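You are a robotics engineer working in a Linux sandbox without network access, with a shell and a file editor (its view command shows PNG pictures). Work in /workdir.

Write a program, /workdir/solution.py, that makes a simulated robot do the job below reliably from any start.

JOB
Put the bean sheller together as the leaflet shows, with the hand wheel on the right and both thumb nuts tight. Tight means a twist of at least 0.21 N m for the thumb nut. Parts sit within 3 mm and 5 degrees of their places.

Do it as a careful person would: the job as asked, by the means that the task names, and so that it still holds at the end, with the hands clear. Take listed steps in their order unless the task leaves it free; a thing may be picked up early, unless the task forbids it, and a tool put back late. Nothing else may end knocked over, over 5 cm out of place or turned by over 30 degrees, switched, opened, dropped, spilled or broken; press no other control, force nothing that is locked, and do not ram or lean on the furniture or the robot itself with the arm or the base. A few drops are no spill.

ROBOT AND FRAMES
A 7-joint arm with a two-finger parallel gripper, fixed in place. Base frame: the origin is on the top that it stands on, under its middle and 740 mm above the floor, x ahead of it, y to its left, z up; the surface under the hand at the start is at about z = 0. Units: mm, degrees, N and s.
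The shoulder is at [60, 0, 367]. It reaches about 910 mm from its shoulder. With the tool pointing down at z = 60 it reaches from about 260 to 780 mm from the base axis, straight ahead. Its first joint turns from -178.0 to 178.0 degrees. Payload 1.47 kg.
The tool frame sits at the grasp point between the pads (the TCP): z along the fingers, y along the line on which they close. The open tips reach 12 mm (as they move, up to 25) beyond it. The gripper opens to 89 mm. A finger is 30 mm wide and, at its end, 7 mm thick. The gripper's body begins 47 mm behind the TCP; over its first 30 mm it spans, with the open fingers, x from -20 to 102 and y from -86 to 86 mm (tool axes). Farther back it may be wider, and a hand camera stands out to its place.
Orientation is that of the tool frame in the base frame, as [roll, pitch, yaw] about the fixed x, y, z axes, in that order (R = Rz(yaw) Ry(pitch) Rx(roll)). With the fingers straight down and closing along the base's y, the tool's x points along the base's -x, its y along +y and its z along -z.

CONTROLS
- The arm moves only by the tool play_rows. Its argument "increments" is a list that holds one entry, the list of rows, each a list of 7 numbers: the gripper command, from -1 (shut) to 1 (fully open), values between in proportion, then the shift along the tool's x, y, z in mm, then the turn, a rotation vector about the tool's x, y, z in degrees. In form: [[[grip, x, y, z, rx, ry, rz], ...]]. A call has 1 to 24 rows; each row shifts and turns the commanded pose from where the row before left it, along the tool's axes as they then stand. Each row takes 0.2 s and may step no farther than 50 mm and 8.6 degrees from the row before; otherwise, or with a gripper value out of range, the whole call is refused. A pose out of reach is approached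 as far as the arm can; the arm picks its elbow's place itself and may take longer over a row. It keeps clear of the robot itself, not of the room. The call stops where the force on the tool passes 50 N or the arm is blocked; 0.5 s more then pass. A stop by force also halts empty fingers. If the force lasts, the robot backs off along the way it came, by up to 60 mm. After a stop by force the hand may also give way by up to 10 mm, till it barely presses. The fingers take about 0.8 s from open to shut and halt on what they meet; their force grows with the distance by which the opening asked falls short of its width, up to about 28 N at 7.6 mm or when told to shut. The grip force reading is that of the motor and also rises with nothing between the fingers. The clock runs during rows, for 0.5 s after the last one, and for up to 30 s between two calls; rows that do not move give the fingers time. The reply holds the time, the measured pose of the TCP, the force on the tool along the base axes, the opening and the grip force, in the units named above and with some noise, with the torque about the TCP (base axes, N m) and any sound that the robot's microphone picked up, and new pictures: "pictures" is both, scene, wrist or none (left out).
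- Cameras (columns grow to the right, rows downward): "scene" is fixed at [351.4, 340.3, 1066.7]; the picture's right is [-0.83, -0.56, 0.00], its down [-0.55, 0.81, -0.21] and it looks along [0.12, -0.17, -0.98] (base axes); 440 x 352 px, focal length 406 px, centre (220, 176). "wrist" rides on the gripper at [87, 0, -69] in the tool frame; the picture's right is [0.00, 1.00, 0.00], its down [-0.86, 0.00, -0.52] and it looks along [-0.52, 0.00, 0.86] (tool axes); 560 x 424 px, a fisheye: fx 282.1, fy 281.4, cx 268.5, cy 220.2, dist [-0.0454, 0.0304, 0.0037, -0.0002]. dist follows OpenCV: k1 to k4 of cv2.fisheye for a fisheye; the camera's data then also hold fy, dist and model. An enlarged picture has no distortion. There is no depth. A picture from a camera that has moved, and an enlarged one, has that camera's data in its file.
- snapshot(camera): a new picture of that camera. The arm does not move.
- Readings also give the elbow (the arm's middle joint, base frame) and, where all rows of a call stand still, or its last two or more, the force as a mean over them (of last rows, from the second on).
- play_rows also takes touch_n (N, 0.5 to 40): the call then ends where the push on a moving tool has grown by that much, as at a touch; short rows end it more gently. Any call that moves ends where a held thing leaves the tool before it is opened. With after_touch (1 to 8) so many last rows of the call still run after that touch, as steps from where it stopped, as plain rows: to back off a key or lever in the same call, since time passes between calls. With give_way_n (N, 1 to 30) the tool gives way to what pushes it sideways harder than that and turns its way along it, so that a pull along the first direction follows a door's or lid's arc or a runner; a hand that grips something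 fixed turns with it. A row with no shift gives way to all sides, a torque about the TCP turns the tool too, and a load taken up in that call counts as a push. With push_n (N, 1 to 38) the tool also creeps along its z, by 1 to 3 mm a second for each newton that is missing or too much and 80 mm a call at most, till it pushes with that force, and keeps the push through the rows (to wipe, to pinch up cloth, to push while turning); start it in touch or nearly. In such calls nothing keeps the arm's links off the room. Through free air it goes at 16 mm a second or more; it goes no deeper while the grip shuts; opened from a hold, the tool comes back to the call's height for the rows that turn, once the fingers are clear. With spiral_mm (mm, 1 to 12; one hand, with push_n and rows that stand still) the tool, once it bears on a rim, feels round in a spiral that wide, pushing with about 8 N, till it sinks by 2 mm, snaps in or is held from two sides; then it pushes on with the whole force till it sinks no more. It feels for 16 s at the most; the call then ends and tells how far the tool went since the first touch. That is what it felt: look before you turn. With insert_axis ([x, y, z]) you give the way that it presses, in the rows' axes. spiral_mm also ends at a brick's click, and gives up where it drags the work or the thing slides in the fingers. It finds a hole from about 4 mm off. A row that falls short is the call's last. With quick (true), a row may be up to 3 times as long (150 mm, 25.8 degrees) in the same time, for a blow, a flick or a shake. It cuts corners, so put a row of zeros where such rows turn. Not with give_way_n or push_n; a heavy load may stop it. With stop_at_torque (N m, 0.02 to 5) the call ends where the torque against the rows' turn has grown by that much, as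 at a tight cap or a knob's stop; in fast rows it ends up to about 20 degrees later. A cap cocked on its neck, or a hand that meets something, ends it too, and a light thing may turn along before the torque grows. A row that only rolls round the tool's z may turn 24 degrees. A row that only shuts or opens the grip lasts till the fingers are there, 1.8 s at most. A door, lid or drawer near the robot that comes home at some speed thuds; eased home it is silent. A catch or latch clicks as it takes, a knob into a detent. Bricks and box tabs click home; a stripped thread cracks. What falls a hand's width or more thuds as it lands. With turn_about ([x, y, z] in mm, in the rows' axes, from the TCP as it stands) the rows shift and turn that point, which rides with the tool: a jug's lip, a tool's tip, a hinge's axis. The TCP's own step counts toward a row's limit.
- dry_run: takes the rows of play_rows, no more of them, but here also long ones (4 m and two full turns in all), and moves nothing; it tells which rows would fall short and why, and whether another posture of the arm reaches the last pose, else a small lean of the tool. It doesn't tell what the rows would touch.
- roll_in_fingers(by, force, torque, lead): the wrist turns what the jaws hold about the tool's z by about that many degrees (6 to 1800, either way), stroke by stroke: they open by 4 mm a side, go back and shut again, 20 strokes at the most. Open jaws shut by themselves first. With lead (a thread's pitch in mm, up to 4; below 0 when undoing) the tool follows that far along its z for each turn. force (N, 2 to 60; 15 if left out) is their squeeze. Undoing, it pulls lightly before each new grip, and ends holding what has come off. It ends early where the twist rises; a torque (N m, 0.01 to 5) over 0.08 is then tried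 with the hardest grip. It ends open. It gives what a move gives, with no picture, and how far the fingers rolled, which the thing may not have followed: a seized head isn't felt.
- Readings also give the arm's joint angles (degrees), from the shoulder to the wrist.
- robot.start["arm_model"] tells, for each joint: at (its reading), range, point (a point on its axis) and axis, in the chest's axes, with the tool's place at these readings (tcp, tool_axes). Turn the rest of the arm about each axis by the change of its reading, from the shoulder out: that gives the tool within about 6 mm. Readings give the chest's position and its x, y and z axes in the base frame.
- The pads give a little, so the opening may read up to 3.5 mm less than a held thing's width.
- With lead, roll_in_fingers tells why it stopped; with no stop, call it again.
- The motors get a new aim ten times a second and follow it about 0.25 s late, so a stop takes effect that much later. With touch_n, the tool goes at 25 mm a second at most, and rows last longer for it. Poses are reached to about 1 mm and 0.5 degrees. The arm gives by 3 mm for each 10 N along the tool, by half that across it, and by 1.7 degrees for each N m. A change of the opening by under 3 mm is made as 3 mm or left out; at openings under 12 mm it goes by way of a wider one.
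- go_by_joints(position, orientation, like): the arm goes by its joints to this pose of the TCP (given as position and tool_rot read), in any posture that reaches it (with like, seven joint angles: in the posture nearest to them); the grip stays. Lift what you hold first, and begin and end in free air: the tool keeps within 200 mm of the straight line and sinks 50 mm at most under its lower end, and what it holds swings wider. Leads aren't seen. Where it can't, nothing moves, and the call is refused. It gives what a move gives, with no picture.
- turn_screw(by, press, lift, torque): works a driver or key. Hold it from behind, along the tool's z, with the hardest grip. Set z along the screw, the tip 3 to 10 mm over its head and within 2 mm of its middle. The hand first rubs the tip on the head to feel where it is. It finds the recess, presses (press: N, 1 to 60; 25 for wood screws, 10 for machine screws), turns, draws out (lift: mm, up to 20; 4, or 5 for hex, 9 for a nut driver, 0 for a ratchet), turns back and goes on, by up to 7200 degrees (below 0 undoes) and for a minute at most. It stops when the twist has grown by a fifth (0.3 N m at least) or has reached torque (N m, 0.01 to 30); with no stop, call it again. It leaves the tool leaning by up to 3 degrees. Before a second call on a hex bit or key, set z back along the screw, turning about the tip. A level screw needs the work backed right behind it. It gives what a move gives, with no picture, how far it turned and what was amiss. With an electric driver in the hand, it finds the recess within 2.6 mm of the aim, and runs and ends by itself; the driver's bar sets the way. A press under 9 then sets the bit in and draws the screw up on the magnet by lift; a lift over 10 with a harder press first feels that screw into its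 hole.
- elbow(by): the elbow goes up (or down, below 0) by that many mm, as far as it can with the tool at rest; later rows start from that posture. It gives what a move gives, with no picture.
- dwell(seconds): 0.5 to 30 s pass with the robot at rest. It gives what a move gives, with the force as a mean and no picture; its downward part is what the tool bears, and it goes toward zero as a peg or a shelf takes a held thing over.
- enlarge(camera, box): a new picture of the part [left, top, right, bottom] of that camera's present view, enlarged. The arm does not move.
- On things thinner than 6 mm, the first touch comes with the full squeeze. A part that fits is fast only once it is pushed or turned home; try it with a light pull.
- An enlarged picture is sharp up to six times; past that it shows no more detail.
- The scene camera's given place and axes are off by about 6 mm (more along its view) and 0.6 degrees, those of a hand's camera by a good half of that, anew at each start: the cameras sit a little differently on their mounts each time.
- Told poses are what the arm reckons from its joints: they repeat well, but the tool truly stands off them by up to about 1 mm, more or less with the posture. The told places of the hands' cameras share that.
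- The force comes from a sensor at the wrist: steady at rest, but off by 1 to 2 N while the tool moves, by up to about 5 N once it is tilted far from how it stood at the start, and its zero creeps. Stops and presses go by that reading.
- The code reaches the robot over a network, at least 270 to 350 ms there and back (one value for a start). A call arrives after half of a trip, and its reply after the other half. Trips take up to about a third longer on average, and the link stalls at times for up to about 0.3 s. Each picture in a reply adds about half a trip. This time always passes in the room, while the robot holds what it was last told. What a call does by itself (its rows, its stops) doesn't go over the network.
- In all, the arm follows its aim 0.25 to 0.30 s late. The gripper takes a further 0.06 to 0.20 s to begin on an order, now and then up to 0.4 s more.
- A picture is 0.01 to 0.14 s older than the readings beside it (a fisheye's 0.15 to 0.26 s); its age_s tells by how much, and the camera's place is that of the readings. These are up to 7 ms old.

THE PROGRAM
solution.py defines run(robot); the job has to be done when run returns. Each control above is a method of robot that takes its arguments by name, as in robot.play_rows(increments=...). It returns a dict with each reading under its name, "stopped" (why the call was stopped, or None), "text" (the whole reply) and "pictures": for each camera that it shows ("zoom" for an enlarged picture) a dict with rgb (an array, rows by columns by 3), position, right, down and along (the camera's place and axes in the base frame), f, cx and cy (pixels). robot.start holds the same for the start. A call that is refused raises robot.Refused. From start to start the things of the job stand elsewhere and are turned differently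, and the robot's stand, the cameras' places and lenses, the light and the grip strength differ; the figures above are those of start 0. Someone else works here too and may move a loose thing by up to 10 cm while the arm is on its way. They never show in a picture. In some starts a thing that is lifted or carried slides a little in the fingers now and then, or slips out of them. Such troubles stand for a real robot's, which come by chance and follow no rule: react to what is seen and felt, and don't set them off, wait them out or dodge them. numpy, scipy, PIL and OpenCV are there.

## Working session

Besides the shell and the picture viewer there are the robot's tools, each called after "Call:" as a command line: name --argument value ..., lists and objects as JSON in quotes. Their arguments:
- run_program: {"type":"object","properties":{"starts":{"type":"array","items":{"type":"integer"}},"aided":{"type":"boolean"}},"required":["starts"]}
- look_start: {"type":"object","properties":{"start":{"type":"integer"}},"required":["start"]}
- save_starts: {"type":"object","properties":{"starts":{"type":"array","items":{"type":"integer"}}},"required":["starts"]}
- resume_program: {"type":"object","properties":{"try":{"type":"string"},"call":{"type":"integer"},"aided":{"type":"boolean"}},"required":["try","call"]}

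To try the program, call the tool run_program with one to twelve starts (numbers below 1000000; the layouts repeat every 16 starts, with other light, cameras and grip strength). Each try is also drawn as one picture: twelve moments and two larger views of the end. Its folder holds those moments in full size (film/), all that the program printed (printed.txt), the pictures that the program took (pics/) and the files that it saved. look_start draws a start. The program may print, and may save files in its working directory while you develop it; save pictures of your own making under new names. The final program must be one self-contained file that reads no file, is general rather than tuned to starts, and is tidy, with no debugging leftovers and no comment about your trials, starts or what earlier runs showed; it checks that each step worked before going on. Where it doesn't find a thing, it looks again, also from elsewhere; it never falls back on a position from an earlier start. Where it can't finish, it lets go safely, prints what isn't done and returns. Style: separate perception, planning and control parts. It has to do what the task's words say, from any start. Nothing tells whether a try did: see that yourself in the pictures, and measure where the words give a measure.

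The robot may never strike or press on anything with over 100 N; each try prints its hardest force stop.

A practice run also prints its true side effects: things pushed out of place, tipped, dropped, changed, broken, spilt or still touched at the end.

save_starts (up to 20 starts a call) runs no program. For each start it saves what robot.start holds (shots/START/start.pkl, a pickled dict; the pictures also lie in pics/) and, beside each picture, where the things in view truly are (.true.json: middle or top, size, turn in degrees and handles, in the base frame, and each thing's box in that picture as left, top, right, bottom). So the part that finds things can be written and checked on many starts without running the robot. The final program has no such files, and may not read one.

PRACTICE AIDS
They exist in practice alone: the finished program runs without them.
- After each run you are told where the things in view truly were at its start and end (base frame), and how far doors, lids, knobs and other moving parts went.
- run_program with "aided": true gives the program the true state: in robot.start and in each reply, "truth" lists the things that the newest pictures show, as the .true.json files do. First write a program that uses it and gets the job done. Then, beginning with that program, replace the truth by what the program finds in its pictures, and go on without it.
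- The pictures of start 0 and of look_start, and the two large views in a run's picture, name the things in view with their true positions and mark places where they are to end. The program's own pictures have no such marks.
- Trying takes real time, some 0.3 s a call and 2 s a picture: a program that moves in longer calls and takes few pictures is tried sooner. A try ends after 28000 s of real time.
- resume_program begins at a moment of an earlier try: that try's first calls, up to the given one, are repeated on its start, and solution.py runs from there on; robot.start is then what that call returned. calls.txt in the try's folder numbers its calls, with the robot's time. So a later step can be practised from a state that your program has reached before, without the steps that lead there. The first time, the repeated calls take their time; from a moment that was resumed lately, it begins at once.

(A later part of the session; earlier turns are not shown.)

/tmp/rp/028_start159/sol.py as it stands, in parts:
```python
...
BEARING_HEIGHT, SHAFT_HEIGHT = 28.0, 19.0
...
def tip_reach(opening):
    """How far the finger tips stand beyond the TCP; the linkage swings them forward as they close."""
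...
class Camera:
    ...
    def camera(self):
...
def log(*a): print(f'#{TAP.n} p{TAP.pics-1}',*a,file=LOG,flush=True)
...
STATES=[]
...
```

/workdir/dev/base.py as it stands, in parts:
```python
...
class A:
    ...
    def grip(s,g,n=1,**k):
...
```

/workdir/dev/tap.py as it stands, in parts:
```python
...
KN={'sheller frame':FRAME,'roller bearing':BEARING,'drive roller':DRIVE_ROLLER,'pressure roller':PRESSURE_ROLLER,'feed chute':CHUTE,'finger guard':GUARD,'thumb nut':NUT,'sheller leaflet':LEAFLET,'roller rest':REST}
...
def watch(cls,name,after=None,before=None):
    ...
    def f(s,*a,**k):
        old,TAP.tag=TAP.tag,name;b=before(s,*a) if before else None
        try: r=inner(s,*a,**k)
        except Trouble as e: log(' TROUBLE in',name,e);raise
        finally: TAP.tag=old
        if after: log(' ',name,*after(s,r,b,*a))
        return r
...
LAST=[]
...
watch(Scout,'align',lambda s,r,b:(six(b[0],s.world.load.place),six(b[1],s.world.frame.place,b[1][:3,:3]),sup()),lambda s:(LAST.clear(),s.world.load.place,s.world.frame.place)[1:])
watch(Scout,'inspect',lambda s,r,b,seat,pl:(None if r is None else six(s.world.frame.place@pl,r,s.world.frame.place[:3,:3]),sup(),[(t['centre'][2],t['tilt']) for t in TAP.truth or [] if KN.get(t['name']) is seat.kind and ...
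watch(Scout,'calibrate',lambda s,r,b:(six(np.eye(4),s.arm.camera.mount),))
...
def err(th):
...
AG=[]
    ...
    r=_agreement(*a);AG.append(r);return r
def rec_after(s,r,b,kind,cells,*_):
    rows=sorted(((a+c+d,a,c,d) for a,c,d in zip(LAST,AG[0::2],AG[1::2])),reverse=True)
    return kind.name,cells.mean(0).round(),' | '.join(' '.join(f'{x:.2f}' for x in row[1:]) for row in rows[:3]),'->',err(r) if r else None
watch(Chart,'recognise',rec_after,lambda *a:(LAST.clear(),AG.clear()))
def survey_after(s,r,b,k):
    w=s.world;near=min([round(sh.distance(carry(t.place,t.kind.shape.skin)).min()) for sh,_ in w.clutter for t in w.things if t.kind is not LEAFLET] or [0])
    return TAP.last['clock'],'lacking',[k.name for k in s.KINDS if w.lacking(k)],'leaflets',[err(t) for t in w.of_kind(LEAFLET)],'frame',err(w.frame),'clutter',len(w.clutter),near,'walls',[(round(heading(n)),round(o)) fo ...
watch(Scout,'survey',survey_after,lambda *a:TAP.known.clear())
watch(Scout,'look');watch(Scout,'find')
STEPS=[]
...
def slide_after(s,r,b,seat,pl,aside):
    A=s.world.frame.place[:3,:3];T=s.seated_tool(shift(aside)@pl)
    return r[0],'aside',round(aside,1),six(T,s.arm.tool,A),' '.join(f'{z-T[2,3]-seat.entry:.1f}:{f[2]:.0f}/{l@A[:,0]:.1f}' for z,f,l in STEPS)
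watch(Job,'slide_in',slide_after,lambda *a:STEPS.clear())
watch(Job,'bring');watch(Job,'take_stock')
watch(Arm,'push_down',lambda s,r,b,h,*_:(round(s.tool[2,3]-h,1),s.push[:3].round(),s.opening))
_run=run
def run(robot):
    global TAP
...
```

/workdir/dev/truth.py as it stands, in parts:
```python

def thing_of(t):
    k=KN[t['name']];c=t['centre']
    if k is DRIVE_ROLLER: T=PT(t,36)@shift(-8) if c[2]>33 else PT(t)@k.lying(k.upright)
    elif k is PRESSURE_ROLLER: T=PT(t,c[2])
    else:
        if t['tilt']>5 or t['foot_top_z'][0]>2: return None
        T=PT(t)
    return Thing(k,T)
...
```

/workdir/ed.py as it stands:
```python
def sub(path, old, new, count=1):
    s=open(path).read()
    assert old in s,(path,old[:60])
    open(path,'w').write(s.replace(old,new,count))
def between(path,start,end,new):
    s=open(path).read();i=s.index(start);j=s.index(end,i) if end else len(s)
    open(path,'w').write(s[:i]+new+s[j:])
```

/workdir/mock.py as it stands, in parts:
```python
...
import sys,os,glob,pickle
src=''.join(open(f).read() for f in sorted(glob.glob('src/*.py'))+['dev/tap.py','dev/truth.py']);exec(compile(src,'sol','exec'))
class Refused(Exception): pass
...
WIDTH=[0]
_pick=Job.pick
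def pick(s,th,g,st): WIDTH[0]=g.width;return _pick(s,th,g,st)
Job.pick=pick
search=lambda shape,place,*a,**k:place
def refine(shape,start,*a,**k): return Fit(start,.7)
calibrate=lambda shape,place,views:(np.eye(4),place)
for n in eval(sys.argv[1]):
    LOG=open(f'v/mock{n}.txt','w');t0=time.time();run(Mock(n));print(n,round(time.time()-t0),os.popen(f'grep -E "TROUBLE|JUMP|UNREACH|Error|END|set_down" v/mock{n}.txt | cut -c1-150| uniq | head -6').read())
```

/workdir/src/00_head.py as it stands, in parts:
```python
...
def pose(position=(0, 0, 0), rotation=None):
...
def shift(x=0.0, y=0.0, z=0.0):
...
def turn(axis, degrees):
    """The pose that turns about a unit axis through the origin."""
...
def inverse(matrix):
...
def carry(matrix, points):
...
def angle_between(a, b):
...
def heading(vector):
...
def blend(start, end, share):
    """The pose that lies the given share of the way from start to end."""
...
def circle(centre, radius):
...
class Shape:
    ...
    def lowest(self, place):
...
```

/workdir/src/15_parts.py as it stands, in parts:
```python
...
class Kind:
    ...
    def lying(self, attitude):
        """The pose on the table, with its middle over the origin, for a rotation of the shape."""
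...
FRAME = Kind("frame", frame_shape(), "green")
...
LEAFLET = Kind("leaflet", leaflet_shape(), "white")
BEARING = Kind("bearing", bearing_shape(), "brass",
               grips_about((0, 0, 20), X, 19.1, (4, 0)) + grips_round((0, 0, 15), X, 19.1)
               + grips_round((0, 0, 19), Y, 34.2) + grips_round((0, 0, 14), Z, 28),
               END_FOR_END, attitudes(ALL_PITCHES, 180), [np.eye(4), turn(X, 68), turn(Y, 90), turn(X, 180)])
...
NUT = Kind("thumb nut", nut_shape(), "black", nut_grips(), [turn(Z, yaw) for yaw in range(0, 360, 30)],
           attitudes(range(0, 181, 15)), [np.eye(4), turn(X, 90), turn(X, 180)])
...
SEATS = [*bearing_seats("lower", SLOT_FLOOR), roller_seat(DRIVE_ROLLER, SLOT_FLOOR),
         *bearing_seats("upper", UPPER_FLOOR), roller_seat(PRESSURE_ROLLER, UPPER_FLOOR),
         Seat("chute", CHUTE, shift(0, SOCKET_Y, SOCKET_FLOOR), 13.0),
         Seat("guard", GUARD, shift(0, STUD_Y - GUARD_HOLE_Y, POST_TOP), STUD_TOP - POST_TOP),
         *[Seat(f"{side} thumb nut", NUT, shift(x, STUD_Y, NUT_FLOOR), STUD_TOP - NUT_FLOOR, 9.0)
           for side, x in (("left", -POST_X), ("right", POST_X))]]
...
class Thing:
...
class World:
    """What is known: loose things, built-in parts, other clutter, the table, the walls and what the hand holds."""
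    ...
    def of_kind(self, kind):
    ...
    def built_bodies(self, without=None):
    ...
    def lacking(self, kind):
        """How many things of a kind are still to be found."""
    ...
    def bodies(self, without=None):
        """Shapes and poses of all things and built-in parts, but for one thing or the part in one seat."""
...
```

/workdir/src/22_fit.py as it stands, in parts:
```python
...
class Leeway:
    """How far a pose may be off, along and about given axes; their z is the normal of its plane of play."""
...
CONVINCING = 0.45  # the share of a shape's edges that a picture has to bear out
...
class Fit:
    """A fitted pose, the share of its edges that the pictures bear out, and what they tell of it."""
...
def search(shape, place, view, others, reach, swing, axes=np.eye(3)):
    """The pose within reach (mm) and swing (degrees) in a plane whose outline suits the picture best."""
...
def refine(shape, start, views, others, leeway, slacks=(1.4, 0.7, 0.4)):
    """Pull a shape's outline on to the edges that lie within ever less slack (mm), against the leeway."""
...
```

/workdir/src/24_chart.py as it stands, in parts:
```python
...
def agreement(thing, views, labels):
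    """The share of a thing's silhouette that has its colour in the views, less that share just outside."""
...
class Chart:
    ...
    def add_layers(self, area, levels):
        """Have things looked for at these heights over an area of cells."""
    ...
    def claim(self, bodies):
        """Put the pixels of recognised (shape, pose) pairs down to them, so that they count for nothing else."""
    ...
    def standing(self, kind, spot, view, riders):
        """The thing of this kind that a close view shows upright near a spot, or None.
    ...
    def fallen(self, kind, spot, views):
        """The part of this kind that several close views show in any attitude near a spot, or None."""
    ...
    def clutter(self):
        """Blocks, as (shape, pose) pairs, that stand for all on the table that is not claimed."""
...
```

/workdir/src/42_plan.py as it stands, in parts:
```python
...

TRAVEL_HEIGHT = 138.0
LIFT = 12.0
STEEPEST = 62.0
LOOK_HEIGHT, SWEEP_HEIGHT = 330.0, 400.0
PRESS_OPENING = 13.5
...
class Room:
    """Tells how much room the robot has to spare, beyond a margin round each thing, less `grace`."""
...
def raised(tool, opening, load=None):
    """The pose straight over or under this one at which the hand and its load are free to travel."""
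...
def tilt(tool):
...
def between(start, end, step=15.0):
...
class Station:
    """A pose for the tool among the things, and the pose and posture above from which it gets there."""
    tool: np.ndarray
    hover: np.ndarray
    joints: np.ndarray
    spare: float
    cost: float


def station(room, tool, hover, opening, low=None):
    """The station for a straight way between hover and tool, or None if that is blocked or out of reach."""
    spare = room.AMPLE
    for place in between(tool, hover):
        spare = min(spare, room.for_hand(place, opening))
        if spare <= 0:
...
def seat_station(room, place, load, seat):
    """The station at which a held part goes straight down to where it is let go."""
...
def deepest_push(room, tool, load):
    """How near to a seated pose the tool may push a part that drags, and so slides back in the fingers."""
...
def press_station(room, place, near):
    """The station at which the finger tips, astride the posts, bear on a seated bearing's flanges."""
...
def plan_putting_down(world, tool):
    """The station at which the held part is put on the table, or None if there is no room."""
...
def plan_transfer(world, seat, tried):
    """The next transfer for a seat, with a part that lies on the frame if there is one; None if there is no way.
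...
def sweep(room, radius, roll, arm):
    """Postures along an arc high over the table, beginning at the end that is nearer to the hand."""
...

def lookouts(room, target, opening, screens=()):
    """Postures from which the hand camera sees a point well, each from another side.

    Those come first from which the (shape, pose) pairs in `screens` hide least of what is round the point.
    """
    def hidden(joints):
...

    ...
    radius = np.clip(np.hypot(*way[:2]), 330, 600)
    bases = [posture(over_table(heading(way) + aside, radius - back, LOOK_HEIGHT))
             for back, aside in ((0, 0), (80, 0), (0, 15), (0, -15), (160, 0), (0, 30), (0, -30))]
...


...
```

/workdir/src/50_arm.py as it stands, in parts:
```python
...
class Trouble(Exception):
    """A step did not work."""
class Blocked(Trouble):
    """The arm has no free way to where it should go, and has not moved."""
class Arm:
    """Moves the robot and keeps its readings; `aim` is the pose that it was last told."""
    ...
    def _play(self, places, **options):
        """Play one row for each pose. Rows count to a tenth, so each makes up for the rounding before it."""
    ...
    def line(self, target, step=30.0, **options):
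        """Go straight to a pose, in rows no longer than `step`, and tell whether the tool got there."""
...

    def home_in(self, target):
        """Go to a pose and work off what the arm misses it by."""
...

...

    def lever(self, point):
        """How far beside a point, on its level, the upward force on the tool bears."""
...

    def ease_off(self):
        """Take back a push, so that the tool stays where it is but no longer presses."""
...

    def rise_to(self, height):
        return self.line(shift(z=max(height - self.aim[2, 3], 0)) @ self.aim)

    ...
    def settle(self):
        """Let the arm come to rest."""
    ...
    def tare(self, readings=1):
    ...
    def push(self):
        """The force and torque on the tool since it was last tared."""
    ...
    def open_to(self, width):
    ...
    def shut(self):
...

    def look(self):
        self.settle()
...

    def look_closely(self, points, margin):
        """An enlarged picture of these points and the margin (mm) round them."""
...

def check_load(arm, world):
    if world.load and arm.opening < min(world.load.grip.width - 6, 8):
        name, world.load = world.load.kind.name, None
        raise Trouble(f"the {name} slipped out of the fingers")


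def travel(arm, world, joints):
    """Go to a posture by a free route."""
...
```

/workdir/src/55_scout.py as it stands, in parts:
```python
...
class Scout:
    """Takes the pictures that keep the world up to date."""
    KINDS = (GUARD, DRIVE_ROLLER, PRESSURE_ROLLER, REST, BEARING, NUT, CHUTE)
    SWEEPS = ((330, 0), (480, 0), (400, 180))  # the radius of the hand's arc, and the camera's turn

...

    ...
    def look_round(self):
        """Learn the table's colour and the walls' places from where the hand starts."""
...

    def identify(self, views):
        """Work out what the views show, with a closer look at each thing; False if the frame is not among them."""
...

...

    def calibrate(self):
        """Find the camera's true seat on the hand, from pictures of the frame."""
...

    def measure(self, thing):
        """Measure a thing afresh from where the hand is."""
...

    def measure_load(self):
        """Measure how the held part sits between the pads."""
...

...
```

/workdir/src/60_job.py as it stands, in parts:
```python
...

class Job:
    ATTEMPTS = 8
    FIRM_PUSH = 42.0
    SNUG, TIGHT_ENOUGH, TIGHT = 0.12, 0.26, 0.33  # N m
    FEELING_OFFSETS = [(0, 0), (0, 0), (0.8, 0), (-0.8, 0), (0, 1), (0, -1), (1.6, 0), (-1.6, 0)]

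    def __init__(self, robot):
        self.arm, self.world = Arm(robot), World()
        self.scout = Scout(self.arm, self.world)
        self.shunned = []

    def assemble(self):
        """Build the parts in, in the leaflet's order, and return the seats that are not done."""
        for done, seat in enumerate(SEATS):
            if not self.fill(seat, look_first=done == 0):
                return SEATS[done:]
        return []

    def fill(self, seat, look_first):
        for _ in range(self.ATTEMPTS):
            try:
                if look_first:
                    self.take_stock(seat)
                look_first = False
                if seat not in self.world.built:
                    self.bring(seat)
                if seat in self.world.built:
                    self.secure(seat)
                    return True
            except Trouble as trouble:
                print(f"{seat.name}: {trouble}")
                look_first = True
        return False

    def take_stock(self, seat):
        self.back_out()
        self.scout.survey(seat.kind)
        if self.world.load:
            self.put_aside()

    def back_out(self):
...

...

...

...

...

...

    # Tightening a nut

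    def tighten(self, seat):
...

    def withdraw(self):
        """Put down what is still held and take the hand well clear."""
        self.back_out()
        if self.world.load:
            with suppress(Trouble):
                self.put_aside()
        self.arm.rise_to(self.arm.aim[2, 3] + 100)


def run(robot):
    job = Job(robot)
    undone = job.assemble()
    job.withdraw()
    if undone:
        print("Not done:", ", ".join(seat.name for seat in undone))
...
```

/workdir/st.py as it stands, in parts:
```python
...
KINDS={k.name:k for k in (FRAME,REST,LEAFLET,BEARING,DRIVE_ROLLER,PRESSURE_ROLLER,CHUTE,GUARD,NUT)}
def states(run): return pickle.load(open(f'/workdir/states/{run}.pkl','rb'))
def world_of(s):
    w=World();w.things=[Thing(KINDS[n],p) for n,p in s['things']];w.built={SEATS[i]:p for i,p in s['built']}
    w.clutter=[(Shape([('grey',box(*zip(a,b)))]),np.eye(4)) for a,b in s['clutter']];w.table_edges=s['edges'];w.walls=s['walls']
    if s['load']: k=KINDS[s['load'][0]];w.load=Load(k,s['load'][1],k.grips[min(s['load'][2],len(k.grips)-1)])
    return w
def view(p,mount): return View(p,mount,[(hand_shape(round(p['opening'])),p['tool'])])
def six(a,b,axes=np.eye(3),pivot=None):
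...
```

View /workdir/v/pv.png

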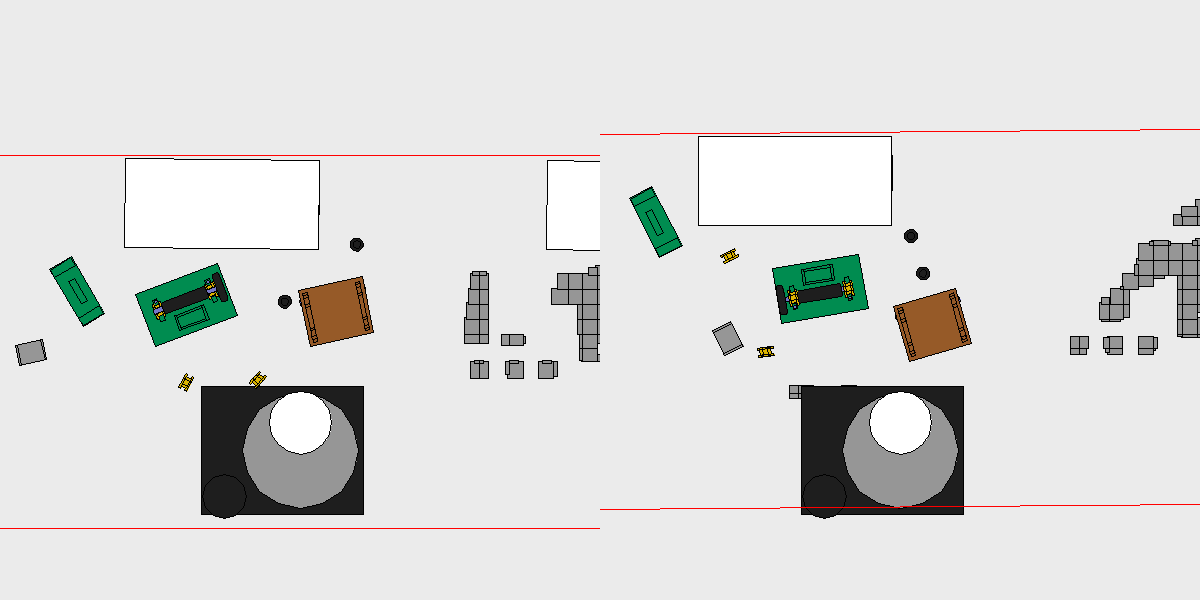

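```bash
cd /workdir && python3 - <<'EOF'
from ed import *
P='src/42_plan.py'
sub(P,'''    spare: float
    cost: float

''','''    spare: float
    cost: float

    @property
    def near(self):
        """The pose on the way down from which on the hand may meet a loose thing."""
        return blend(self.tool, self.hover, min(TALLEST_PART / (self.hover - self.tool)[2, 3], 1))

''')
sub(P,'TRAVEL_HEIGHT = 138.0\n','TRAVEL_HEIGHT = 138.0\nTALLEST_PART = 73.0\n')
sub(P,'def lookouts(room, target, opening, screens=()):','def lookouts(room, target, opening, screens=(), height=LOOK_HEIGHT):')
sub(P,'radius - back, LOOK_HEIGHT))','radius - back, height))')
sub(P,'LOOK_HEIGHT, SWEEP_HEIGHT = 330.0, 400.0','INSPECT_HEIGHT, LOOK_HEIGHT, SWEEP_HEIGHT = 215.0, 330.0, 400.0')

P='src/50_arm.py'
between(P,'    def home_in','    def lever','''    def sink_to(self, target, point, play):
        """Come down the last millimetres to a pose, keeping a point that rides on the tool over its place.

        The joints hold their line best on a way straight down, so misses are worked off on that way, and
        only those beyond `play`, which is given along the fingers' line of closing and across it.
        """
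        axes = turn(Z, heading(target[:3, 1]))[:3, :2]
        self.line(shift(z=max(self.aim[2, 3] - target[2, 3], 5)) @ target, 10)
        self.tare()
        for rounds_left in (2, 1, 0):
            for _ in range(12):
                miss = (carry(target, point) - carry(self.tool, point)) @ axes
                if self.tool[2, 3] < target[2, 3] + 0.6 or self.push[2] > 6:
                    break
                self._play([pose(axes @ np.where(np.abs(miss) > play, 0.8 * miss, 0) - 1.2 * Z) @ self.aim])
            if not rounds_left or (np.abs(miss) < 1.5 * np.array(play)).all():
                return
            self._play([shift(z=5) @ self.aim])

    def push_on(self, step, row, yielding=False):
        """Push `step` mm further down in rows no longer than `row`, if `yielding` with what pushes sideways."""
        aside = np.clip(self.push[:2] * self.SIDE_GIVE, -2, 2) * yielding
        target, count = shift(*aside, -step) @ self.aim, int(np.ceil(step / row))
        self._play([blend(self.aim, target, (i + 1) / count) for i in range(count)])
        return not self.stopped or "left the tool" in self.stopped

    def push_down(self, height, most, slowly_below):
        """Push down until the tool is as low as `height` or the force reaches `most`."""
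        for _ in range(80):
            left = self.tool[2, 3] - height
            step = np.clip(min((most + 3 - self.push[2]) * self.GIVE, left + 1), 1.5, 4)
            row = 0.5 if self.tool[2, 3] < slowly_below else 2
            if left < 0.4 or self.push[2] >= most or not self.push_on(step, row, yielding=True):
                break

''')

P='src/55_scout.py'
between(P,'    SWEEPS = ','    def look(self)','''    SWEEPS = ((380, 0), (500, 0), (420, 180))  # the radius of the hand's arc, and the camera's turn

    def __init__(self, arm, world):
        self.arm, self.world = arm, world
        self.palette, self.calibrated = None, False

    def held(self):
        load = self.world.load
        return [(load.kind.shape, self.arm.tool @ load.place)] if load else []

    def survey(self, seat):
        """Find all things afresh, and look again from elsewhere while a part for the seat is missing."""
        world, untouched = self.world, self.palette is None
        views = self.look_round() if untouched else []
        for radius, roll in self.SWEEPS:
            for joints in sweep(Room(world), radius, roll, self.arm):
                with suppress(Blocked):
                    travel(self.arm, world, joints)
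                    views.append(self.look())
            if views and self.identify(views, seat, untouched) and (seat in world.built or world.of_kind(seat.kind)):
                return
        raise Trouble(f"the frame or a {seat.kind.name} is not to be seen")

''')
between(P,'    def identify(','    def calibrate(','''    def identify(self, views, seat, untouched):
        """Work out what the views show, with a closer look at what is new; False if the frame is not among them."""
        world, earlier = self.world, self.world.things
        chart = self.chart(views)
        frame = self.find(FRAME, chart, [], upright=True)
        if frame is None:
            return False
        world.things = world.of_kind(LEAFLET) + [frame]
        if not self.calibrated:
            self.calibrate()
            chart = self.chart(views)
        chart.add_layers(np.linalg.norm(chart.cells - frame.middle, axis=-1) < 140, (80, 105, 130))
        chart.claim([frame.body] + world.built_bodies())
        for kind in self.KINDS:
            for thing in earlier:
                if thing.kind is kind and agreement(thing, chart.views, chart.labels) > CONVINCING:
                    world.things.append(thing)
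                    chart.claim([thing.body])
        world.clutter = chart.clutter()
        if not untouched and seat not in world.built and world.lacking(seat.kind) > 0:
            self.look_for_arrival(seat, chart)
        for kind in self.KINDS:
            tried = []
            while world.lacking(kind) > 0 and (thing := self.find(kind, chart, tried, untouched or not kind.tumbled)):
                world.things.append(thing)
                chart.claim([thing.body])
        world.clutter = chart.clutter()
        return True

    def look_for_arrival(self, seat, chart):
        """See whether a missing part has fallen into its seat."""
        with suppress(Blocked):
            fit = self.inspect(seat, seat.place)
            if fit.support > CONVINCING:
                self.world.built[seat] = seat.place
                chart.claim([(seat.kind.shape, fit.place)])

    def find(self, kind, chart, tried, upright):
        """Look closely at the likely spots for a kind of thing until one shows it, noting those that don't."""
        world = self.world
        near = world.frame.middle if world.of_kind(FRAME) else 400 * X
        spots = sorted(chart.spots(kind), key=lambda spot: abs(np.log(spot[1]))
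                       + np.linalg.norm(spot[0].mean(0) - near) / 300)
        for cells, _ in spots:
            middle = cells.mean(0)
            if len(tried) < 8 and all(np.linalg.norm(middle - other) > kind.shape.radius + 10 for other in tried):
                if thing := self.examine(kind, chart, cells, upright):
                    return thing
                tried.append(middle)
        return None

    def examine(self, kind, chart, cells, upright):
        """The thing of this kind at a patch of cells, or None. One view may do if it is sure to be `upright`."""
        world, middle, views = self.world, cells.mean(0), []
        riders = world.riders if kind is FRAME else lambda place: []
        for joints in lookouts(Room(world), middle, self.arm.opening, chart.known)[:3]:
            with suppress(Blocked):
                travel(self.arm, world, joints)
                views.append(self.arm.look_closely(np.vstack([cells, circle(middle, kind.shape.radius)]), 22))
                views[-1].hidden_by += self.held()
                if upright and (thing := chart.standing(kind, middle, views[-1], riders)):
                    return thing
        return chart.fallen(kind, middle, views) if kind.tumbled and len(views) > 1 else None

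''')
between(P,'    def measure_load(','','''    def _fit_load(self, view):
        (shape, guess), = self.held()
        axes, others, best = self.arm.tool[:3, [2, 0, 1]], self.world.bodies(), Fit(guess, 0.26)
        for reach, swing in ((0, 0), (6, 8), (14, 30)):
            start = search(shape, guess, view, others, reach, swing, axes) if reach else guess
            fit = refine(shape, start, [view], others, Leeway((2.5, 2.5, 0.5), (0.7, 0.7, 3), axes))
            best = fit if fit.support > best.support + 0.04 else best
            if best.support > 0.72:
                break
        if best.information is None:
            raise Trouble(f"the {self.world.load.kind.name} has moved in the fingers")
        self.world.load.place = inverse(self.arm.tool) @ best.place

    def measure_load(self):
        """Measure how the held part sits between the pads."""
        self.arm.settle()
        check_load(self.arm, self.world)
        (shape, guess), = self.held()
        self._fit_load(self.arm.look_closely(carry(guess, shape.corners), 14))

    def align(self):
        """Measure the held part and the frame just under it in one picture, where their errors cancel."""
        self.arm.settle()
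        check_load(self.arm, self.world)
        frame, ((shape, guess),) = self.world.frame, self.held()
        corners = carry(guess, shape.corners)
        view = self.arm.look_closely(np.vstack([corners, corners - 14 * Z]), 16)
        self._fit_load(view)
        frame.place = refine(FRAME.shape, frame.place, [view], self.world.bodies(frame) + self.held(),
                             Leeway((1, 1, 0.3), (0.03, 0.03, 0.1))).place

    def inspect(self, seat, place):
        """The best fit for a part that is in a seat, at its pose `place` in the frame, or on its way there."""
        arm, world, shape = self.arm, self.world, seat.kind.shape
        middle = carry(world.frame.place @ place, shape.middle)
        if np.linalg.norm(arm.tool[:3, 3] - middle) > 190 or np.linalg.norm((arm.tool[:3, 3] - middle)[:2]) > 60:
            postures_near = lookouts(Room(world), middle, arm.opening, world.bodies(seat), INSPECT_HEIGHT)
            if not postures_near:
                raise Blocked("the camera can't get a view of it")
            travel(arm, world, postures_near[0])
        self.measure(world.frame)
        seated, others = world.frame.place @ place, world.bodies(seat)
        corners = carry(seated, shape.corners)
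        view = arm.look_closely(np.vstack([corners, corners + seat.entry * Z]), 12)
        fits = [refine(shape, shift(z=height) @ seated, [view], others, Leeway((0.5, 0.5, 2), (1.5, 1.5, 1.5)))
                for height in np.arange(0, seat.entry + 3, 3)]
        return max(fits, key=lambda fit: fit.support)
''')

P='src/60_job.py'
between(P,'class Job:','    # Tightening a nut','''class Job:
    ATTEMPTS = 14
    FIRM_PUSH = 42.0
    SNUG, TIGHT_ENOUGH, TIGHT = 0.12, 0.26, 0.33  # N m
    FEELING_OFFSETS = [(0, 0), (0, 0), (0.8, 0), (-0.8, 0), (0, 1), (0, -1), (1.6, 0), (-1.6, 0)]

    def __init__(self, robot):
        self.arm, self.world = Arm(robot), World()
        self.scout = Scout(self.arm, self.world)
        self.in_doubt, self.tried = True, []

    def assemble(self):
        """Build the parts in, in the leaflet's order, and return the seats that are not done."""
        for done, seat in enumerate(SEATS):
            if not self.fill(seat):
                return SEATS[done:]
        return []

    def fill(self, seat):
        for _ in range(self.ATTEMPTS):
            try:
                if self.in_doubt:
                    self.take_stock(seat)
                if seat not in self.world.built:
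                    self.bring(seat)
                if seat in self.world.built:
                    self.secure(seat)
                    return True
            except Trouble as trouble:
                print(f"{seat.name}: {trouble}")
                self.in_doubt = True
        return False

    def take_stock(self, seat):
        """Get the hand empty and see how things stand."""
        self.back_out()
        with suppress(Trouble):
            self.put_down()
        self.scout.survey(seat)
        self.put_down()
        self.in_doubt = False

    def back_out(self):
        """Go straight up to where the hand is free to travel."""
        self.arm.rise_to(raised(self.arm.aim, self.arm.opening, self.world.load)[2, 3])

    # Moving a part

    def bring(self, seat):
        """Take a part to its seat or, if none lies well for that, lay one down in a better way."""
        world = self.world
        transfer = plan_transfer(world, seat, self.tried)
        if transfer is None:
            world.things, self.tried = [thing for thing in world.things if thing.kind is not seat.kind], []
            raise Trouble(f"no {seat.kind.name} is within reach")
        self.tried.append((transfer.load.grip, transfer.thing.middle))
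        self.pick(transfer.thing, transfer.load, transfer.pick)
        self.scout.measure_load()
        self.back_out()
        if transfer.place is None:
            self.put_down()
        else:
            self.build_in(seat, transfer.place)

    def pick(self, thing, load, planned):
        arm, world, name, as_planned = self.arm, self.world, thing.kind.name, inverse(thing.place)

        def following(tool):
            return thing.place @ as_planned @ tool

        travel(arm, world, planned.joints)
        world.things.remove(thing)
        arm.open_to(load.grip.opening + min(1.5 * planned.spare, 7))
        self.scout.measure(thing)
        try:
            arm.line(following(planned.near))
            self.scout.measure(thing)
            if not arm.line(following(planned.tool), 10, touch_n=5):
                raise Trouble(f"the hand met something on its way to the {name}")
            arm.shut()
            if not -4.5 < arm.opening - load.grip.width < 2.5:
                arm.open_to(max(arm.opening + 5, load.grip.opening))
                raise Trouble(f"the fingers missed the {name}")
            world.load = load
            if not arm.line(shift(z=LIFT) @ following(planned.tool), 6) and arm.push[2] < -15:
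                self.let_go()
                raise Trouble(f"the {name} does not come free")
        finally:
            arm.line(following(planned.hover))
        check_load(arm, world)

    def let_go(self):
        self.arm.open_to(self.world.load.grip.opening)
        self.world.load = None

    def put_down(self):
        """Put what the hand holds, if anything, on a free spot of the table."""
        arm, world, load = self.arm, self.world, self.world.load
        if load is None:
            return
        planned = plan_putting_down(world, arm.tool)
        if planned is None:
            raise Trouble(f"there is no room to put the {load.kind.name} down")
        travel(arm, world, planned.joints)
        arm.line(planned.near)
        if arm.line(shift(z=6) @ planned.tool, 10, touch_n=4):
            arm.line(shift(z=-14) @ planned.tool, 3, touch_n=4)
        place, kept = arm.tool @ load.place, holds(arm, load)
        self.let_go()
        arm.line(planned.hover)
        if not kept:
            raise Trouble(f"the {load.kind.name} slipped out of the fingers")
        world.things.append(Thing(load.kind, shift(z=-load.kind.shape.lowest(place)) @ place))

    # Building a part in

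    def build_in(self, seat, place):
        """Lower the held part to its pose `place` in the frame, feeling about if it does not enter."""
        arm, world = self.arm, self.world
        travel(arm, world, self.way_in(seat, place).joints)
        self.scout.measure_load()
        self.scout.measure(world.frame)
        arm.line(self.way_in(seat, place).hover)
        if not arm.line(shift(z=seat.entry + 6) @ self.seated_tool(place), 10, touch_n=5):
            check_load(arm, world)
            raise Trouble(f"the {seat.kind.name} met something on its way in")
        aside = 0.0
        for offset in self.FEELING_OFFSETS:
            self.scout.align()
            self.way_in(seat, place)
            if seat.kind is BEARING:
                entered, aside = self.slide_in(seat, place, aside)
            else:
                entered = self.lower(seat, self.seated_tool(shift(*offset) @ place))
            check_load(arm, world)
            if entered:
                self.let_go()
                world.built[seat] = place
                return self.back_out()
            arm.rise_to(self.seated_tool(place)[2, 3] + seat.entry + 6)
        raise Trouble(f"the {seat.kind.name} does not go in")

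    def way_in(self, seat, place):
        found = seat_station(Room(self.world, grace=2.5), self.world.frame.place @ place, self.world.load, seat)
        if not found:
            raise Trouble(f"the {seat.kind.name} can't go in as it is held")
        return found

    def seated_tool(self, place):
        return self.world.frame.place @ place @ inverse(self.world.load.place)

    def lower(self, seat, seated):
        """Go down towards the tool's pose for the seated part, and tell whether the part went in."""
        arm = self.arm
        arm.sink_to(shift(z=seat.entry + 1) @ seated, self.world.load.place[:3, 3], (0.4, 0.4))
        arm.line(shift(z=seated[2, 3] - 1.5 - arm.aim[2, 3]) @ arm.aim, 3, touch_n=4)
        return arm.tool[2, 3] - seated[2, 3] < seat.entered

    def slide_in(self, seat, place, aside):
        """Push a bearing into its slot, `aside` mm along the frame from where the pictures put that.

        Its flanges have half a millimetre of play on the posts. One that lands on a post stalls and bears
        off the middle; the result then is False, with the offset to try next.
        """
        arm, frame = self.arm, self.world.frame.place
        seated, mouth = self.seated_tool(shift(aside) @ place), carry(frame @ place, seat.entry * Z)
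        arm.sink_to(shift(z=seat.entry - 2) @ seated, self.world.load.place[:3, 3], (0.25, 0.7))
        arm.tare(readings=3)
        depths, levers, stalled = [0.0] * 3, [], False
        while depths[-1] < 11 and len(levers) < 25 and not stalled:
            arm.push_on(1.5, 0.5)
            depths.append(seated[2, 3] + seat.entry - arm.tool[2, 3])
            levers.append(arm.lever(mouth) @ frame[:3, 0])
            stalled = arm.push[2] > self.FIRM_PUSH or arm.push[2] > 21 and depths[-1] - depths[-4] < 0.45
        arm.ease_off()
        if not stalled:
            self.scout.measure_load()
            seated = self.seated_tool(place)
            if arm.tool[2, 3] - seated[2, 3] < seat.entered:
                deepest = deepest_push(Room(self.world), seated, self.world.load)
                arm.push_down(seated[2, 3] + deepest, self.FIRM_PUSH, slowly_below=seated[2, 3] + 6)
                arm.ease_off()
                return True, aside
        return False, np.clip(aside + 0.5 * np.sign(np.mean(levers[-3:])), -1.5, 1.5)

    def secure(self, seat):
        """See that a part sits right, after pressing it home or tightening it if it needs that."""
        found, height = self.inspect(seat)
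        if seat.kind is NUT and height < seat.entered:
            self.tighten(seat)
            found, height = self.inspect(seat)
        elif seat.kind is BEARING and 1.2 < height < seat.entry - 3:
            self.press_home(seat, height)
            found, height = self.inspect(seat)
        if height > max(seat.entered, 4):
            del self.world.built[seat]
            self.world.things.append(Thing(seat.kind, found))
        if height > 2.8:
            raise Trouble(f"it stands {height:.0f} mm too high")

    def inspect(self, seat):
        """The pose of the part in a seat, and how high it stands over its place."""
        world, middle = self.world, seat.kind.shape.middle
        fit = self.scout.inspect(seat, world.built[seat])
        if fit.support < CONVINCING:
            del world.built[seat]
            raise Trouble("it is not in its place")
        return fit.place, (carry(fit.place, middle) - carry(world.frame.place @ world.built[seat], middle))[2]

    def press_home(self, seat, height):
        arm, world = self.arm, self.world
        found = press_station(Room(world, seat), world.frame.place @ world.built[seat], arm.joints)
        if not found:
            raise Trouble("the fingers can't reach it to press it")
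        travel(arm, world, found.joints)
        arm.open_to(PRESS_OPENING)
        ready = shift(z=max(height, seat.entry - BEARING_HEIGHT) + 2) @ found.tool
        arm.line(shift(z=6) @ ready, 10, touch_n=5)
        arm.sink_to(ready, tip_reach(PRESS_OPENING) * Z, (0.4, 1.0))
        arm.line(shift(z=found.tool[2, 3] - 3 - arm.aim[2, 3]) @ arm.aim, 3, touch_n=4)
        arm.push_down(found.tool[2, 3] - 3, self.FIRM_PUSH, slowly_below=found.tool[2, 3] + 5)
        arm.ease_off()
        arm.open_to(PRESS_OPENING + 6)
        arm.line(found.hover)
        arm.open_to(30)

''')
between(P,'    def withdraw','def run(','''    def withdraw(self):
        """Put down what is still held, if need be on whatever is under it, and take the hand well clear."""
        arm = self.arm
        self.back_out()
        with suppress(Trouble):
            self.put_down()
        if self.world.load:
            arm.feel_down_to(0)
            self.let_go()
            self.back_out()
        arm.rise_to(arm.aim[2, 3] + 100)


''')
sub(P,"arm.line(shift(z=seated[2, 3] - 1.5 - arm.aim[2, 3]) @ arm.aim, 3, touch_n=4)","arm.feel_down_to(seated[2, 3] - 1.5)")
sub(P,"arm.line(shift(z=found.tool[2, 3] - 3 - arm.aim[2, 3]) @ arm.aim, 3, touch_n=4)","arm.feel_down_to(found.tool[2, 3] - 3)")
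sub(P,"arm.line(shift(z=-14) @ planned.tool, 3, touch_n=4)","arm.feel_down_to(planned.tool[2, 3] - 14)")
P='src/50_arm.py'
sub(P,'''    def rise_to(self, height):''','''    def feel_down_to(self, height):
        """Go straight down, gently, as far as this height or the first touch."""
        self.line(shift(z=height - self.aim[2, 3]) @ self.aim, 3, touch_n=4)

    def rise_to(self, height):''')
sub(P,'''def check_load(arm, world):
    if world.load and arm.opening < min(world.load.grip.width - 6, 8):
''','''def holds(arm, load):
    return arm.opening > min(load.grip.width - 6, 8)


def check_load(arm, world):
    if world.load and not holds(arm, world.load):
''')
sub('src/60_job.py','''            if not arm.line(shift(z=LIFT) @ following(planned.tool), 6) and arm.push[2] < -15:
''','''            if not arm.line(shift(z=LIFT) @ following(planned.tool), 6) and holds(arm, load):
''')
EOF
grep -n "upright\b" src/*.py | grep -v '"""' | cut -c1-140
```

```text
src/15_parts.py:24:    upright = pose(rotation=np.array([np.cross(closing, down), closing, down]).T)
src/15_parts.py:25:    return [Grip(pose(centre) @ upright @ turn(Y, lean) @ turn(Z, flip) @ shift(z=depth - tip_reach(width)),
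src/24_chart.py:243:        for upright in [kind.lying(kind.resting[0]), *kind.cradled]:
src/24_chart.py:244:            for place in likely_places(kind, [shift(*spot[:2]) @ upright], [evidence], 10, 3):
src/55_scout.py:65:        frame = self.find(FRAME, chart, [], upright=True)
src/55_scout.py:98:    def find(self, kind, chart, tried, upright):
src/55_scout.py:107:                if thing := self.examine(kind, chart, cells, upright):
src/55_scout.py:112:    def examine(self, kind, chart, cells, upright):
src/55_scout.py:121:                if upright and (thing := chart.standing(kind, middle, views[-1], riders)):
```

```bash
cd /workdir && python3 - <<'EOF'
from ed import *
sub('src/60_job.py','''6) and holds(arm, load):''','''6) and arm.stopped and holds(arm, load):''')
P='dev/tap.py'
between(P,"watch(Scout,'inspect'","def thing_of",'''watch(Scout,'inspect',lambda s,r,b,seat,pl:(six(s.world.frame.place@pl,r.place,s.world.frame.place[:3,:3]),round(r.support,2),[(t['centre'][2],t['tilt']) for t in TAP.truth or [] if KN.get(t['name']) is seat.kind and np.linalg.norm(t['centre']-carry(s.world.frame.place@seat.place,seat.kind.shape.middle))<20]),lambda *a:LAST.clear())
watch(Scout,'calibrate',lambda s,r,b:(six(np.eye(4),s.arm.camera.mount),))
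watch(Job,'fill',None,lambda s,seat,*_:log('SEAT',seat.name,TAP.last['clock']))
watch(Job,'pick',lambda s,r,b,th,ld,st:(th.middle.round(),'lean',round(angle_between(th.place[:3,2],Z)),'tilt',round(tilt(st.tool)),'cost',round(st.cost,1),'spare',round(st.spare),'w',ld.grip.width,s.arm.opening,st.joints.round()))
watch(Job,'lower',lambda s,r,b,seat,T:(r,six(T,s.arm.tool,s.world.frame.place[:3,:3]),s.arm.push[:3].round(),s.arm.joints.round()))
watch(Job,'put_down',lambda s,r,b:(s.world.things[-1].middle.round(),'lean',round(angle_between(s.world.things[-1].place[:3,2],Z)),'tilt',round(tilt(s.arm.tool))) if b else (),lambda s:s.world.load)
watch(Job,'press_home',lambda *a:())
watch(Job,'draw_up',lambda s,r,b,sw:(round(r,2),sw))
watch(Job,'tighten',lambda s,*a:())
watch(Arm,'sink_to',lambda s,r,b,T,p,play:(((carry(s.tool,p)-carry(T,p))@turn(Z,heading(T[:3,1]))[:3,:3]).round(1),TAP.n-b),lambda *a:TAP.n)
''')
sub(P,"k.lying(k.upright)","k.lying(k.resting[0])")
between(P,"def rec_after","def survey_after",'''def best_after(s,r,b,kind,fits,views,labels):
    good=[f for f in fits if f.support>.35]
    rows=sorted(((f.support+c+d,f.support,c,d,angle_between(f.place[:3,2],Z)) for f,c,d in zip(good,AG[0::2],AG[1::2])),reverse=True)
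    return kind.name,len(views),(carry(fits[0].place,kind.shape.middle).round() if fits else ''),' | '.join(' '.join(f'{x:.2f}' for x in row[1:4])+f' t{row[4]:.0f}' for row in rows[:3]),'->',(f't{angle_between(r.place[:3,2],Z):.0f} '+err(r)) if r else None
watch(Chart,'_best',best_after,lambda *a:(LAST.clear(),AG.clear()))
''')
sub(P,"'frame',err(w.frame)","'frame',err(w.frame),'kept',sum(t in b for t in w.things)")
sub(P,"lambda *a:TAP.known.clear())","lambda s,*a:(TAP.known.clear(),list(s.world.things))[1])")
sub(P,"T=s.seated_tool(shift(aside)@pl)\n    return r[0],'aside',round(aside,1),six(T,s.arm.tool,A),' '.join(f'{z-T[2,3]-seat.entry:.1f}:{f[2]:.0f}/{l@A[:,0]:.1f}' for z,f,l in STEPS)","T=b\n    return r[0],'aside',round(aside,1),' '.join(f'{T[2,3]+seat.entry-z:.1f}:{f[2]:.0f}'+(f'/{l@A[:,0]:.0f}' if f[2]>14 else '') for z,f,l in STEPS if f[2]>5)")
sub(P,"watch(Job,'slide_in',slide_after,lambda *a:STEPS.clear())","watch(Job,'slide_in',slide_after,lambda s,seat,pl,aside:(STEPS.clear(),s.seated_tool(pl))[1])")
sub(P,"        if after: log(' ',name,*after(s,r,b,*a))","        if after and ((out:=after(s,r,b,*a)) or name!='put_down'): log(' ',name,*out)")
sub(P,"_run=run\n",'''STATES=open('states.pkl','wb')
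def snap(w,arm):
    return dict(things=[(t.kind.name,t.place.copy()) for t in w.things],built=[(SEATS.index(k),v.copy()) for k,v in w.built.items()],
      load=None if not w.load else (w.load.kind.name,w.load.place.copy(),w.load.kind.grips.index(w.load.grip)),mount=arm.camera.mount.copy(),tool=arm.tool.copy(),opening=arm.opening,joints=arm.joints.copy(),pics=TAP.pics,call=TAP.n,
      clutter=[(sh.low,sh.high) for sh,_ in w.clutter],edges=w.table_edges,walls=w.walls)
def dump(cls,name):
    inner=getattr(cls,name)
    def f(s,*a,**k):
        b=snap(s.world,s.arm);r=None;sc=getattr(s,'scout',s)
        arg=((a[0].kind.name,a[0].place.copy()) if name=='measure' else (SEATS.index(a[0]),a[1]) if name=='inspect' else SEATS.index(a[0]) if name in('bring','survey') else None)
        try: r=inner(s,*a,**k);return r
        finally:
            pickle.dump((name,arg,b,snap(s.world,s.arm),r.place if name=='inspect' and r else sc.palette and sc.palette.table),STATES);STATES.flush()
    setattr(cls,name,f)
for n in ('measure','measure_load','align','inspect','survey'): dump(Scout,n)
dump(Job,'bring');dump(Job,'put_down')
_run=run
''')
sub('st.py',"def states(run): return pickle.load(open(f'/workdir/states/{run}.pkl','rb'))",'''def states(run):
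    if run<'029': return pickle.load(open(f'/workdir/states/{run}.pkl','rb'))
    f=open(f'/workdir/runs/{run}/states.pkl','rb');out=[]
    while True:
        try: out.append(pickle.load(f))
        except (EOFError,pickle.UnpicklingError): return out''')
sub('dev/truth.py','k.lying(k.upright)','k.lying(k.resting[0])')
sub('mock.py','def pick(s,th,g,st): WIDTH[0]=g.width;return _pick(s,th,g,st)','def pick(s,th,g,st): WIDTH[0]=g.grip.width;return _pick(s,th,g,st)')
sub('mock.py','return Fit(start,.7)','return Fit(start,.8,np.eye(6))')
sub('mock.py','set_down','put_down')
EOF
time python3 mock.py "[0,5,6]"
```

```text
The bean sheller is assembled and both thumb nuts are tight.
0 11 #513 p91   put_down [ 366. -257.    9.] lean 0 tilt 15
#590 p101 END 729 cpu 12 MB 111

The bean sheller is assembled and both thumb nuts are tight.
5 12 #618 p98 END 765 cpu 25 MB 118

The bean sheller is assembled and both thumb nuts are tight.
6 14 #264 p47 JUMP [  5.  -5.  54. 178.  42.   7.  -8.] [-11.  29.  71. 164. 101. -28. -70.]
#267 p47 JUMP [-28.  50.  89. 164. 102. -51. -74.] [ -33.   17.   89.  156.  144.  -29. -116.]
#267 p47 JUMP [ -33.   17.   89.  156.  144.  -29. -116.] [  1. -58.  62. 176.  60.  60. -20.]
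#278 p48   put_down [365.  54.  14.] lean 0 tilt 0
#591 p101 END 732 cpu 39 MB 118

real	0m37.508s
user	0m39.118s
sys	0m0.353s
```

```bash
cd /workdir && cat > t6.py <<'EOF'
# offline: the new load fit and the empty-seat test on the pictures of run 028
from st import *
class A: pass
for n in (145,148,150,151,158):
    run=f'028_start{n}';S=load(run);out={}
    for name,arg,b,a,r in states(run):
        if name in('measure_load','align') and b['load'] and a['pics']>b['pics']:
            w=world_of(b);p=S[b['pics']];arm=A();arm.tool=p['tool'];sc=Scout(arm,w);v=view(p,b['mount'])
            L=[];_r=refine
            def refine(*x,**k):
                f=_r(*x,**k);L.append(f.support);return f
            import lib;lib.refine=refine
            try: sc._fit_load(v);d=six(b['load'][1],w.load.place)
            except Trouble: d=None
            lib.refine=refine=_r
            if d is None or max(L)<.55 or np.abs(d).max()>3.5: print(n,name,b['pics'],b['load'][0],np.round(L,2),d,'old',six(b['load'][1],a['load'][1]) if a['load'] else None)
            out.setdefault(b['load'][0],[]).append(max(L))
    print(n,{k:np.percentile(v,[0,50]).round(2) for k,v in out.items()})
EOF
time python3 t6.py
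```

```text
145 measure_load 112 chute [0.53 0.52 0.52] [-0.7  0.4 -0.2  0.2 -0.8  0.2] old [-0.7  0.4 -0.3  0.1 -0.8  0.2]
145 measure_load 222 chute [0.54 0.54 0.55] [ 0.1 -0.  -0.3  0.1 -0.2  0. ] old [ 0.  -0.  -0.3  0.1 -0.2  0.1]
145 measure_load 225 chute [0.54 0.53 0.53] [-1.3  0.6  0.2  0.2 -1.   0.1] old [-1.3  0.6  0.2  0.2 -1.   0.1]
145 {'bearing': array([0.73, 0.8 ]), 'drive roller': array([0.71, 0.72]), 'pressure roller': array([0.67, 0.68]), 'chute': array([0.53, 0.58])}
148 measure_load 108 chute [0.49 0.5  0.5 ] [ 0.5  0.1 -1.1 -0.5 -0.9  0.1] old [ 0.5  0.1 -1.1 -0.5 -1.   0. ]
148 measure_load 155 chute [0.48 0.47 0.48] [-0.8 -0.5  0.5  0.1  0.1  0.1] old [-0.8 -0.5  0.5  0.1  0.1  0.1]
148 measure_load 157 chute [0.5  0.48 0.5 ] [ 0.3  0.5 -1.  -0.4 -0.2  0.2] old [ 0.2  0.5 -0.9 -0.3 -0.2  0.2]
148 measure_load 202 chute [0.46 0.48 0.47] [-1.2 -0.1  0.9  0.2 -0.7  0.1] old [-1.2 -0.1  1.   0.2 -0.7  0.1]
148 measure_load 204 chute [0.53 0.53 0.53] [ 1.1  0.4 -1.1 -0.4 -0.3 -0.3] old [ 1.1  0.4 -1.1 -0.4 -0.2 -0.3]
148 measure_load 251 chute [0.45 0.46 0.46] [-0.6 -0.1  1.   0.2 -0.8  0.1] old [-0.7 -0.1  1.3  0.2 -0.7  0.2]
148 measure_load 258 chute [0.48 0.47 0.46] [-1.1  0.2  0.5  0.3  0.2 -0. ] old [-1.   0.2  0.4  0.2  0.2 -0. ]
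148 {'bearing': array([0.77, 0.81]), 'drive roller': array([0.72, 0.72]), 'pressure roller': array([0.71, 0.73]), 'chute': array([0.46, 0.58])}
150 measure_load 60 bearing [0.47 0.85] [-1.8  0.2 -4.8 -0.7 -2.  -0.2] old [-1.8  0.2 -4.8 -0.7 -2.  -0.2]
150 align 59 bearing [0.49 0.83] [-1.6  0.3 -5.  -0.7 -2.  -0. ] old [-1.8  0.2 -4.8 -0.7 -2.  -0.2]
150 measure_load 62 bearing [0.41 0.61 0.79] [ 4.2 -0.4 -9.4  0.8 28.9  1.1] old [-3.4  0.1 -7.5 -0.2 -7.3  0.2]
150 align 61 bearing [0.43 0.55 0.78] [ 4.  -0.5 -9.3  1.  28.9  1.3] old [-3.4  0.1 -7.5 -0.2 -7.3  0.2]
150 measure_load 64 bearing [0.6 0.8] [ 3.  -0.3 -4.   0.4 18.6 -0.2] old [ 3.  -0.3 -4.   0.4 18.6 -0.2]
150 align 63 bearing [0.59 0.6  0.78] [ 9.8 -0.3 -5.1  0.6 35.6 -1.3] old [ 3.  -0.3 -4.   0.4 18.6 -0.2]
150 measure_load 66 bearing [0.49 0.59 0.42] [-2.6  0.1 -4.5 -0.8  5.3 -0.3] old [-3.1 -0.1 -4.1 -0.2  5.1  0.7]
150 align 65 bearing [0.5  0.62 0.4 ] [-3.4  0.1 -4.   0.3  4.6 -0.5] old [-3.1 -0.1 -4.1 -0.2  5.1  0.7]
150 align 67 bearing [0.73] [ 0.1  0.2  0.5  0.2  8.2 -0.8] old [-0.2 -0.   0.4  0.3  6.8  0.2]
150 measure_load 110 bearing [0.33 0.57 0.84] [ 9.4 -0.6  8.   1.1  7.   0.2] old [ 7.1 -0.2  6.1 -0.2 -4.1 -0.1]
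150 measure_load 153 bearing [0.83] [ 1.8 -0.3  0.2  0.3  5.9 -0.8] old [ 1.9 -0.4  1.7  1.2 10.9 -0.7]
150 {'bearing': array([0.59, 0.82])}
151 measure_load 37 bearing [0.53 0.81] [ 0.1  0.3 -4.9 -0.7 -0.1 -0. ] old [-0.   0.3 -4.9 -0.7 -0.1  0.1]
151 align 36 bearing [0.49 0.79] [ 0.   0.4 -5.  -0.9 -0.1 -0. ] old [-0.   0.3 -4.9 -0.7 -0.1  0.1]
151 measure_load 59 bearing [0.44 0.58 0.8 ] [ 0.4 -0.2 12.1  0.4  0.8 -0.2] old [ 3.2 -0.3 10.   0.7  9.9 -0.2]
151 measure_load 60 bearing [0.55 0.81] [-2.5 -0.2  1.5 -0.1 -8.9  0.1] old [-2.5 -0.2  1.5 -0.1 -8.9  0.1]
151 measure_load 145 guard [0.49 0.44 0.48] [ 1.  -0.5  0.1  0.2  0.  -0.2] old [ 1.2 -0.5 -0.1  0.3 -0.1 -0.3]
151 measure_load 148 guard [0.48 0.48 0.48] [ 0.5  0.5 -0.7 -0.2  0.2 -0.1] old [ 0.5  0.5 -0.7 -0.2  0.2 -0.1]
151 align 147 guard [0.52 0.51 0.51] [ 0.4  0.5 -0.8 -0.4  0.1 -0.1] old [ 0.5  0.5 -0.7 -0.2  0.2 -0.1]
151 measure_load 150 guard [0.47 0.46 0.47] [-0.8 -0.7  0.6  0.4 -0.3  0.1] old [-0.5 -0.8  0.2  0.5 -0.2  0.2]
151 align 149 guard [0.51 0.5  0.51] [-0.8 -0.7  0.6  0.3 -0.3  0.1] old [-0.5 -0.8  0.2  0.5 -0.2  0.2]
151 {'bearing': array([0.77, 0.79]), 'drive roller': array([0.6 , 0.61]), 'pressure roller': array([0.71, 0.71]), 'chute': array([0.57, 0.58]), 'guard': array([0.47, 0.49]), 'thumb nut': array([0.85, 0.88])}
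158 measure_load 205 chute [0.53 0.53 0.53] [ 0.4  0.1 -0.1  0.2 -0.4 -0.1] old [ 0.3  0.1 -0.1  0.2 -0.4 -0.1]
158 measure_load 249 chute [0.54 0.54 0.55] [-0.1 -0.  -1.2 -0.1  0.6 -0.1] old [-0.2 -0.  -1.1 -0.1  0.4 -0.1]
158 measure_load 250 chute [0.5 0.5 0.5] [ 0.2 -0.3  0.3 -0.  -0.6  0. ] old [ 0.  -0.3  0.7 -0.  -0.5  0.1]
158 measure_load 252 chute [0.52 0.52 0.52] [-0.8  0.1 -0.   0.3 -0.8 -0.2] old [-0.8  0.1 -0.   0.3 -0.8 -0.2]
158 measure_load 297 chute [0.53 0.53 0.53] [ 0.4 -0.1  0.   0.  -0.7 -0.1] old [-0.  -0.1  1.1 -0.  -0.6 -0. ]
158 measure_load 299 chute [0.52 0.52 0.52] [-0.2  0.1 -0.9  0.3 -0.7 -0.2] old [-0.2  0.1 -0.9  0.3 -0.7 -0.2]
158 measure_load 344 chute [0.45 0.46 0.45] [ 0.5 -0.4 -0.1  0.  -0.  -0.2] old [ 0.2 -0.4  0.4  0.  -0.6  0. ]
158 measure_load 346 chute [0.51 0.51 0.5 ] [-0.6  0.2 -0.1 -0.  -0.7  0.1] old [-0.5  0.2 -0.2 -0.1 -0.7  0. ]
158 measure_load 349 chute [0.53 0.52 0.53] [ 1.5  0.6  0.1 -0.2  1.  -0.3] old [0. 0. 0. 0. 0. 0.]
158 measure_load 350 chute [0.52 0.53 0.52] [-0.2 -0.   0.2  0.2  0.1  0.1] old [-0.2 -0.1  0.2  0.2  0.1  0.1]
158 measure_load 351 chute [0.54 0.54 0.54] [ 0.9 -0.5 -1.1 -0.2  0.7 -0.3] old [ 0.9 -0.5 -1.1 -0.2  0.8 -0.3]
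158 {'bearing': array([0.81, 0.84]), 'drive roller': array([0.65, 0.68]), 'pressure roller': array([0.69, 0.7 ]), 'chute': array([0.46, 0.54])}
real	0m54.299s
user	0m51.728s
sys	0m2.350s
```

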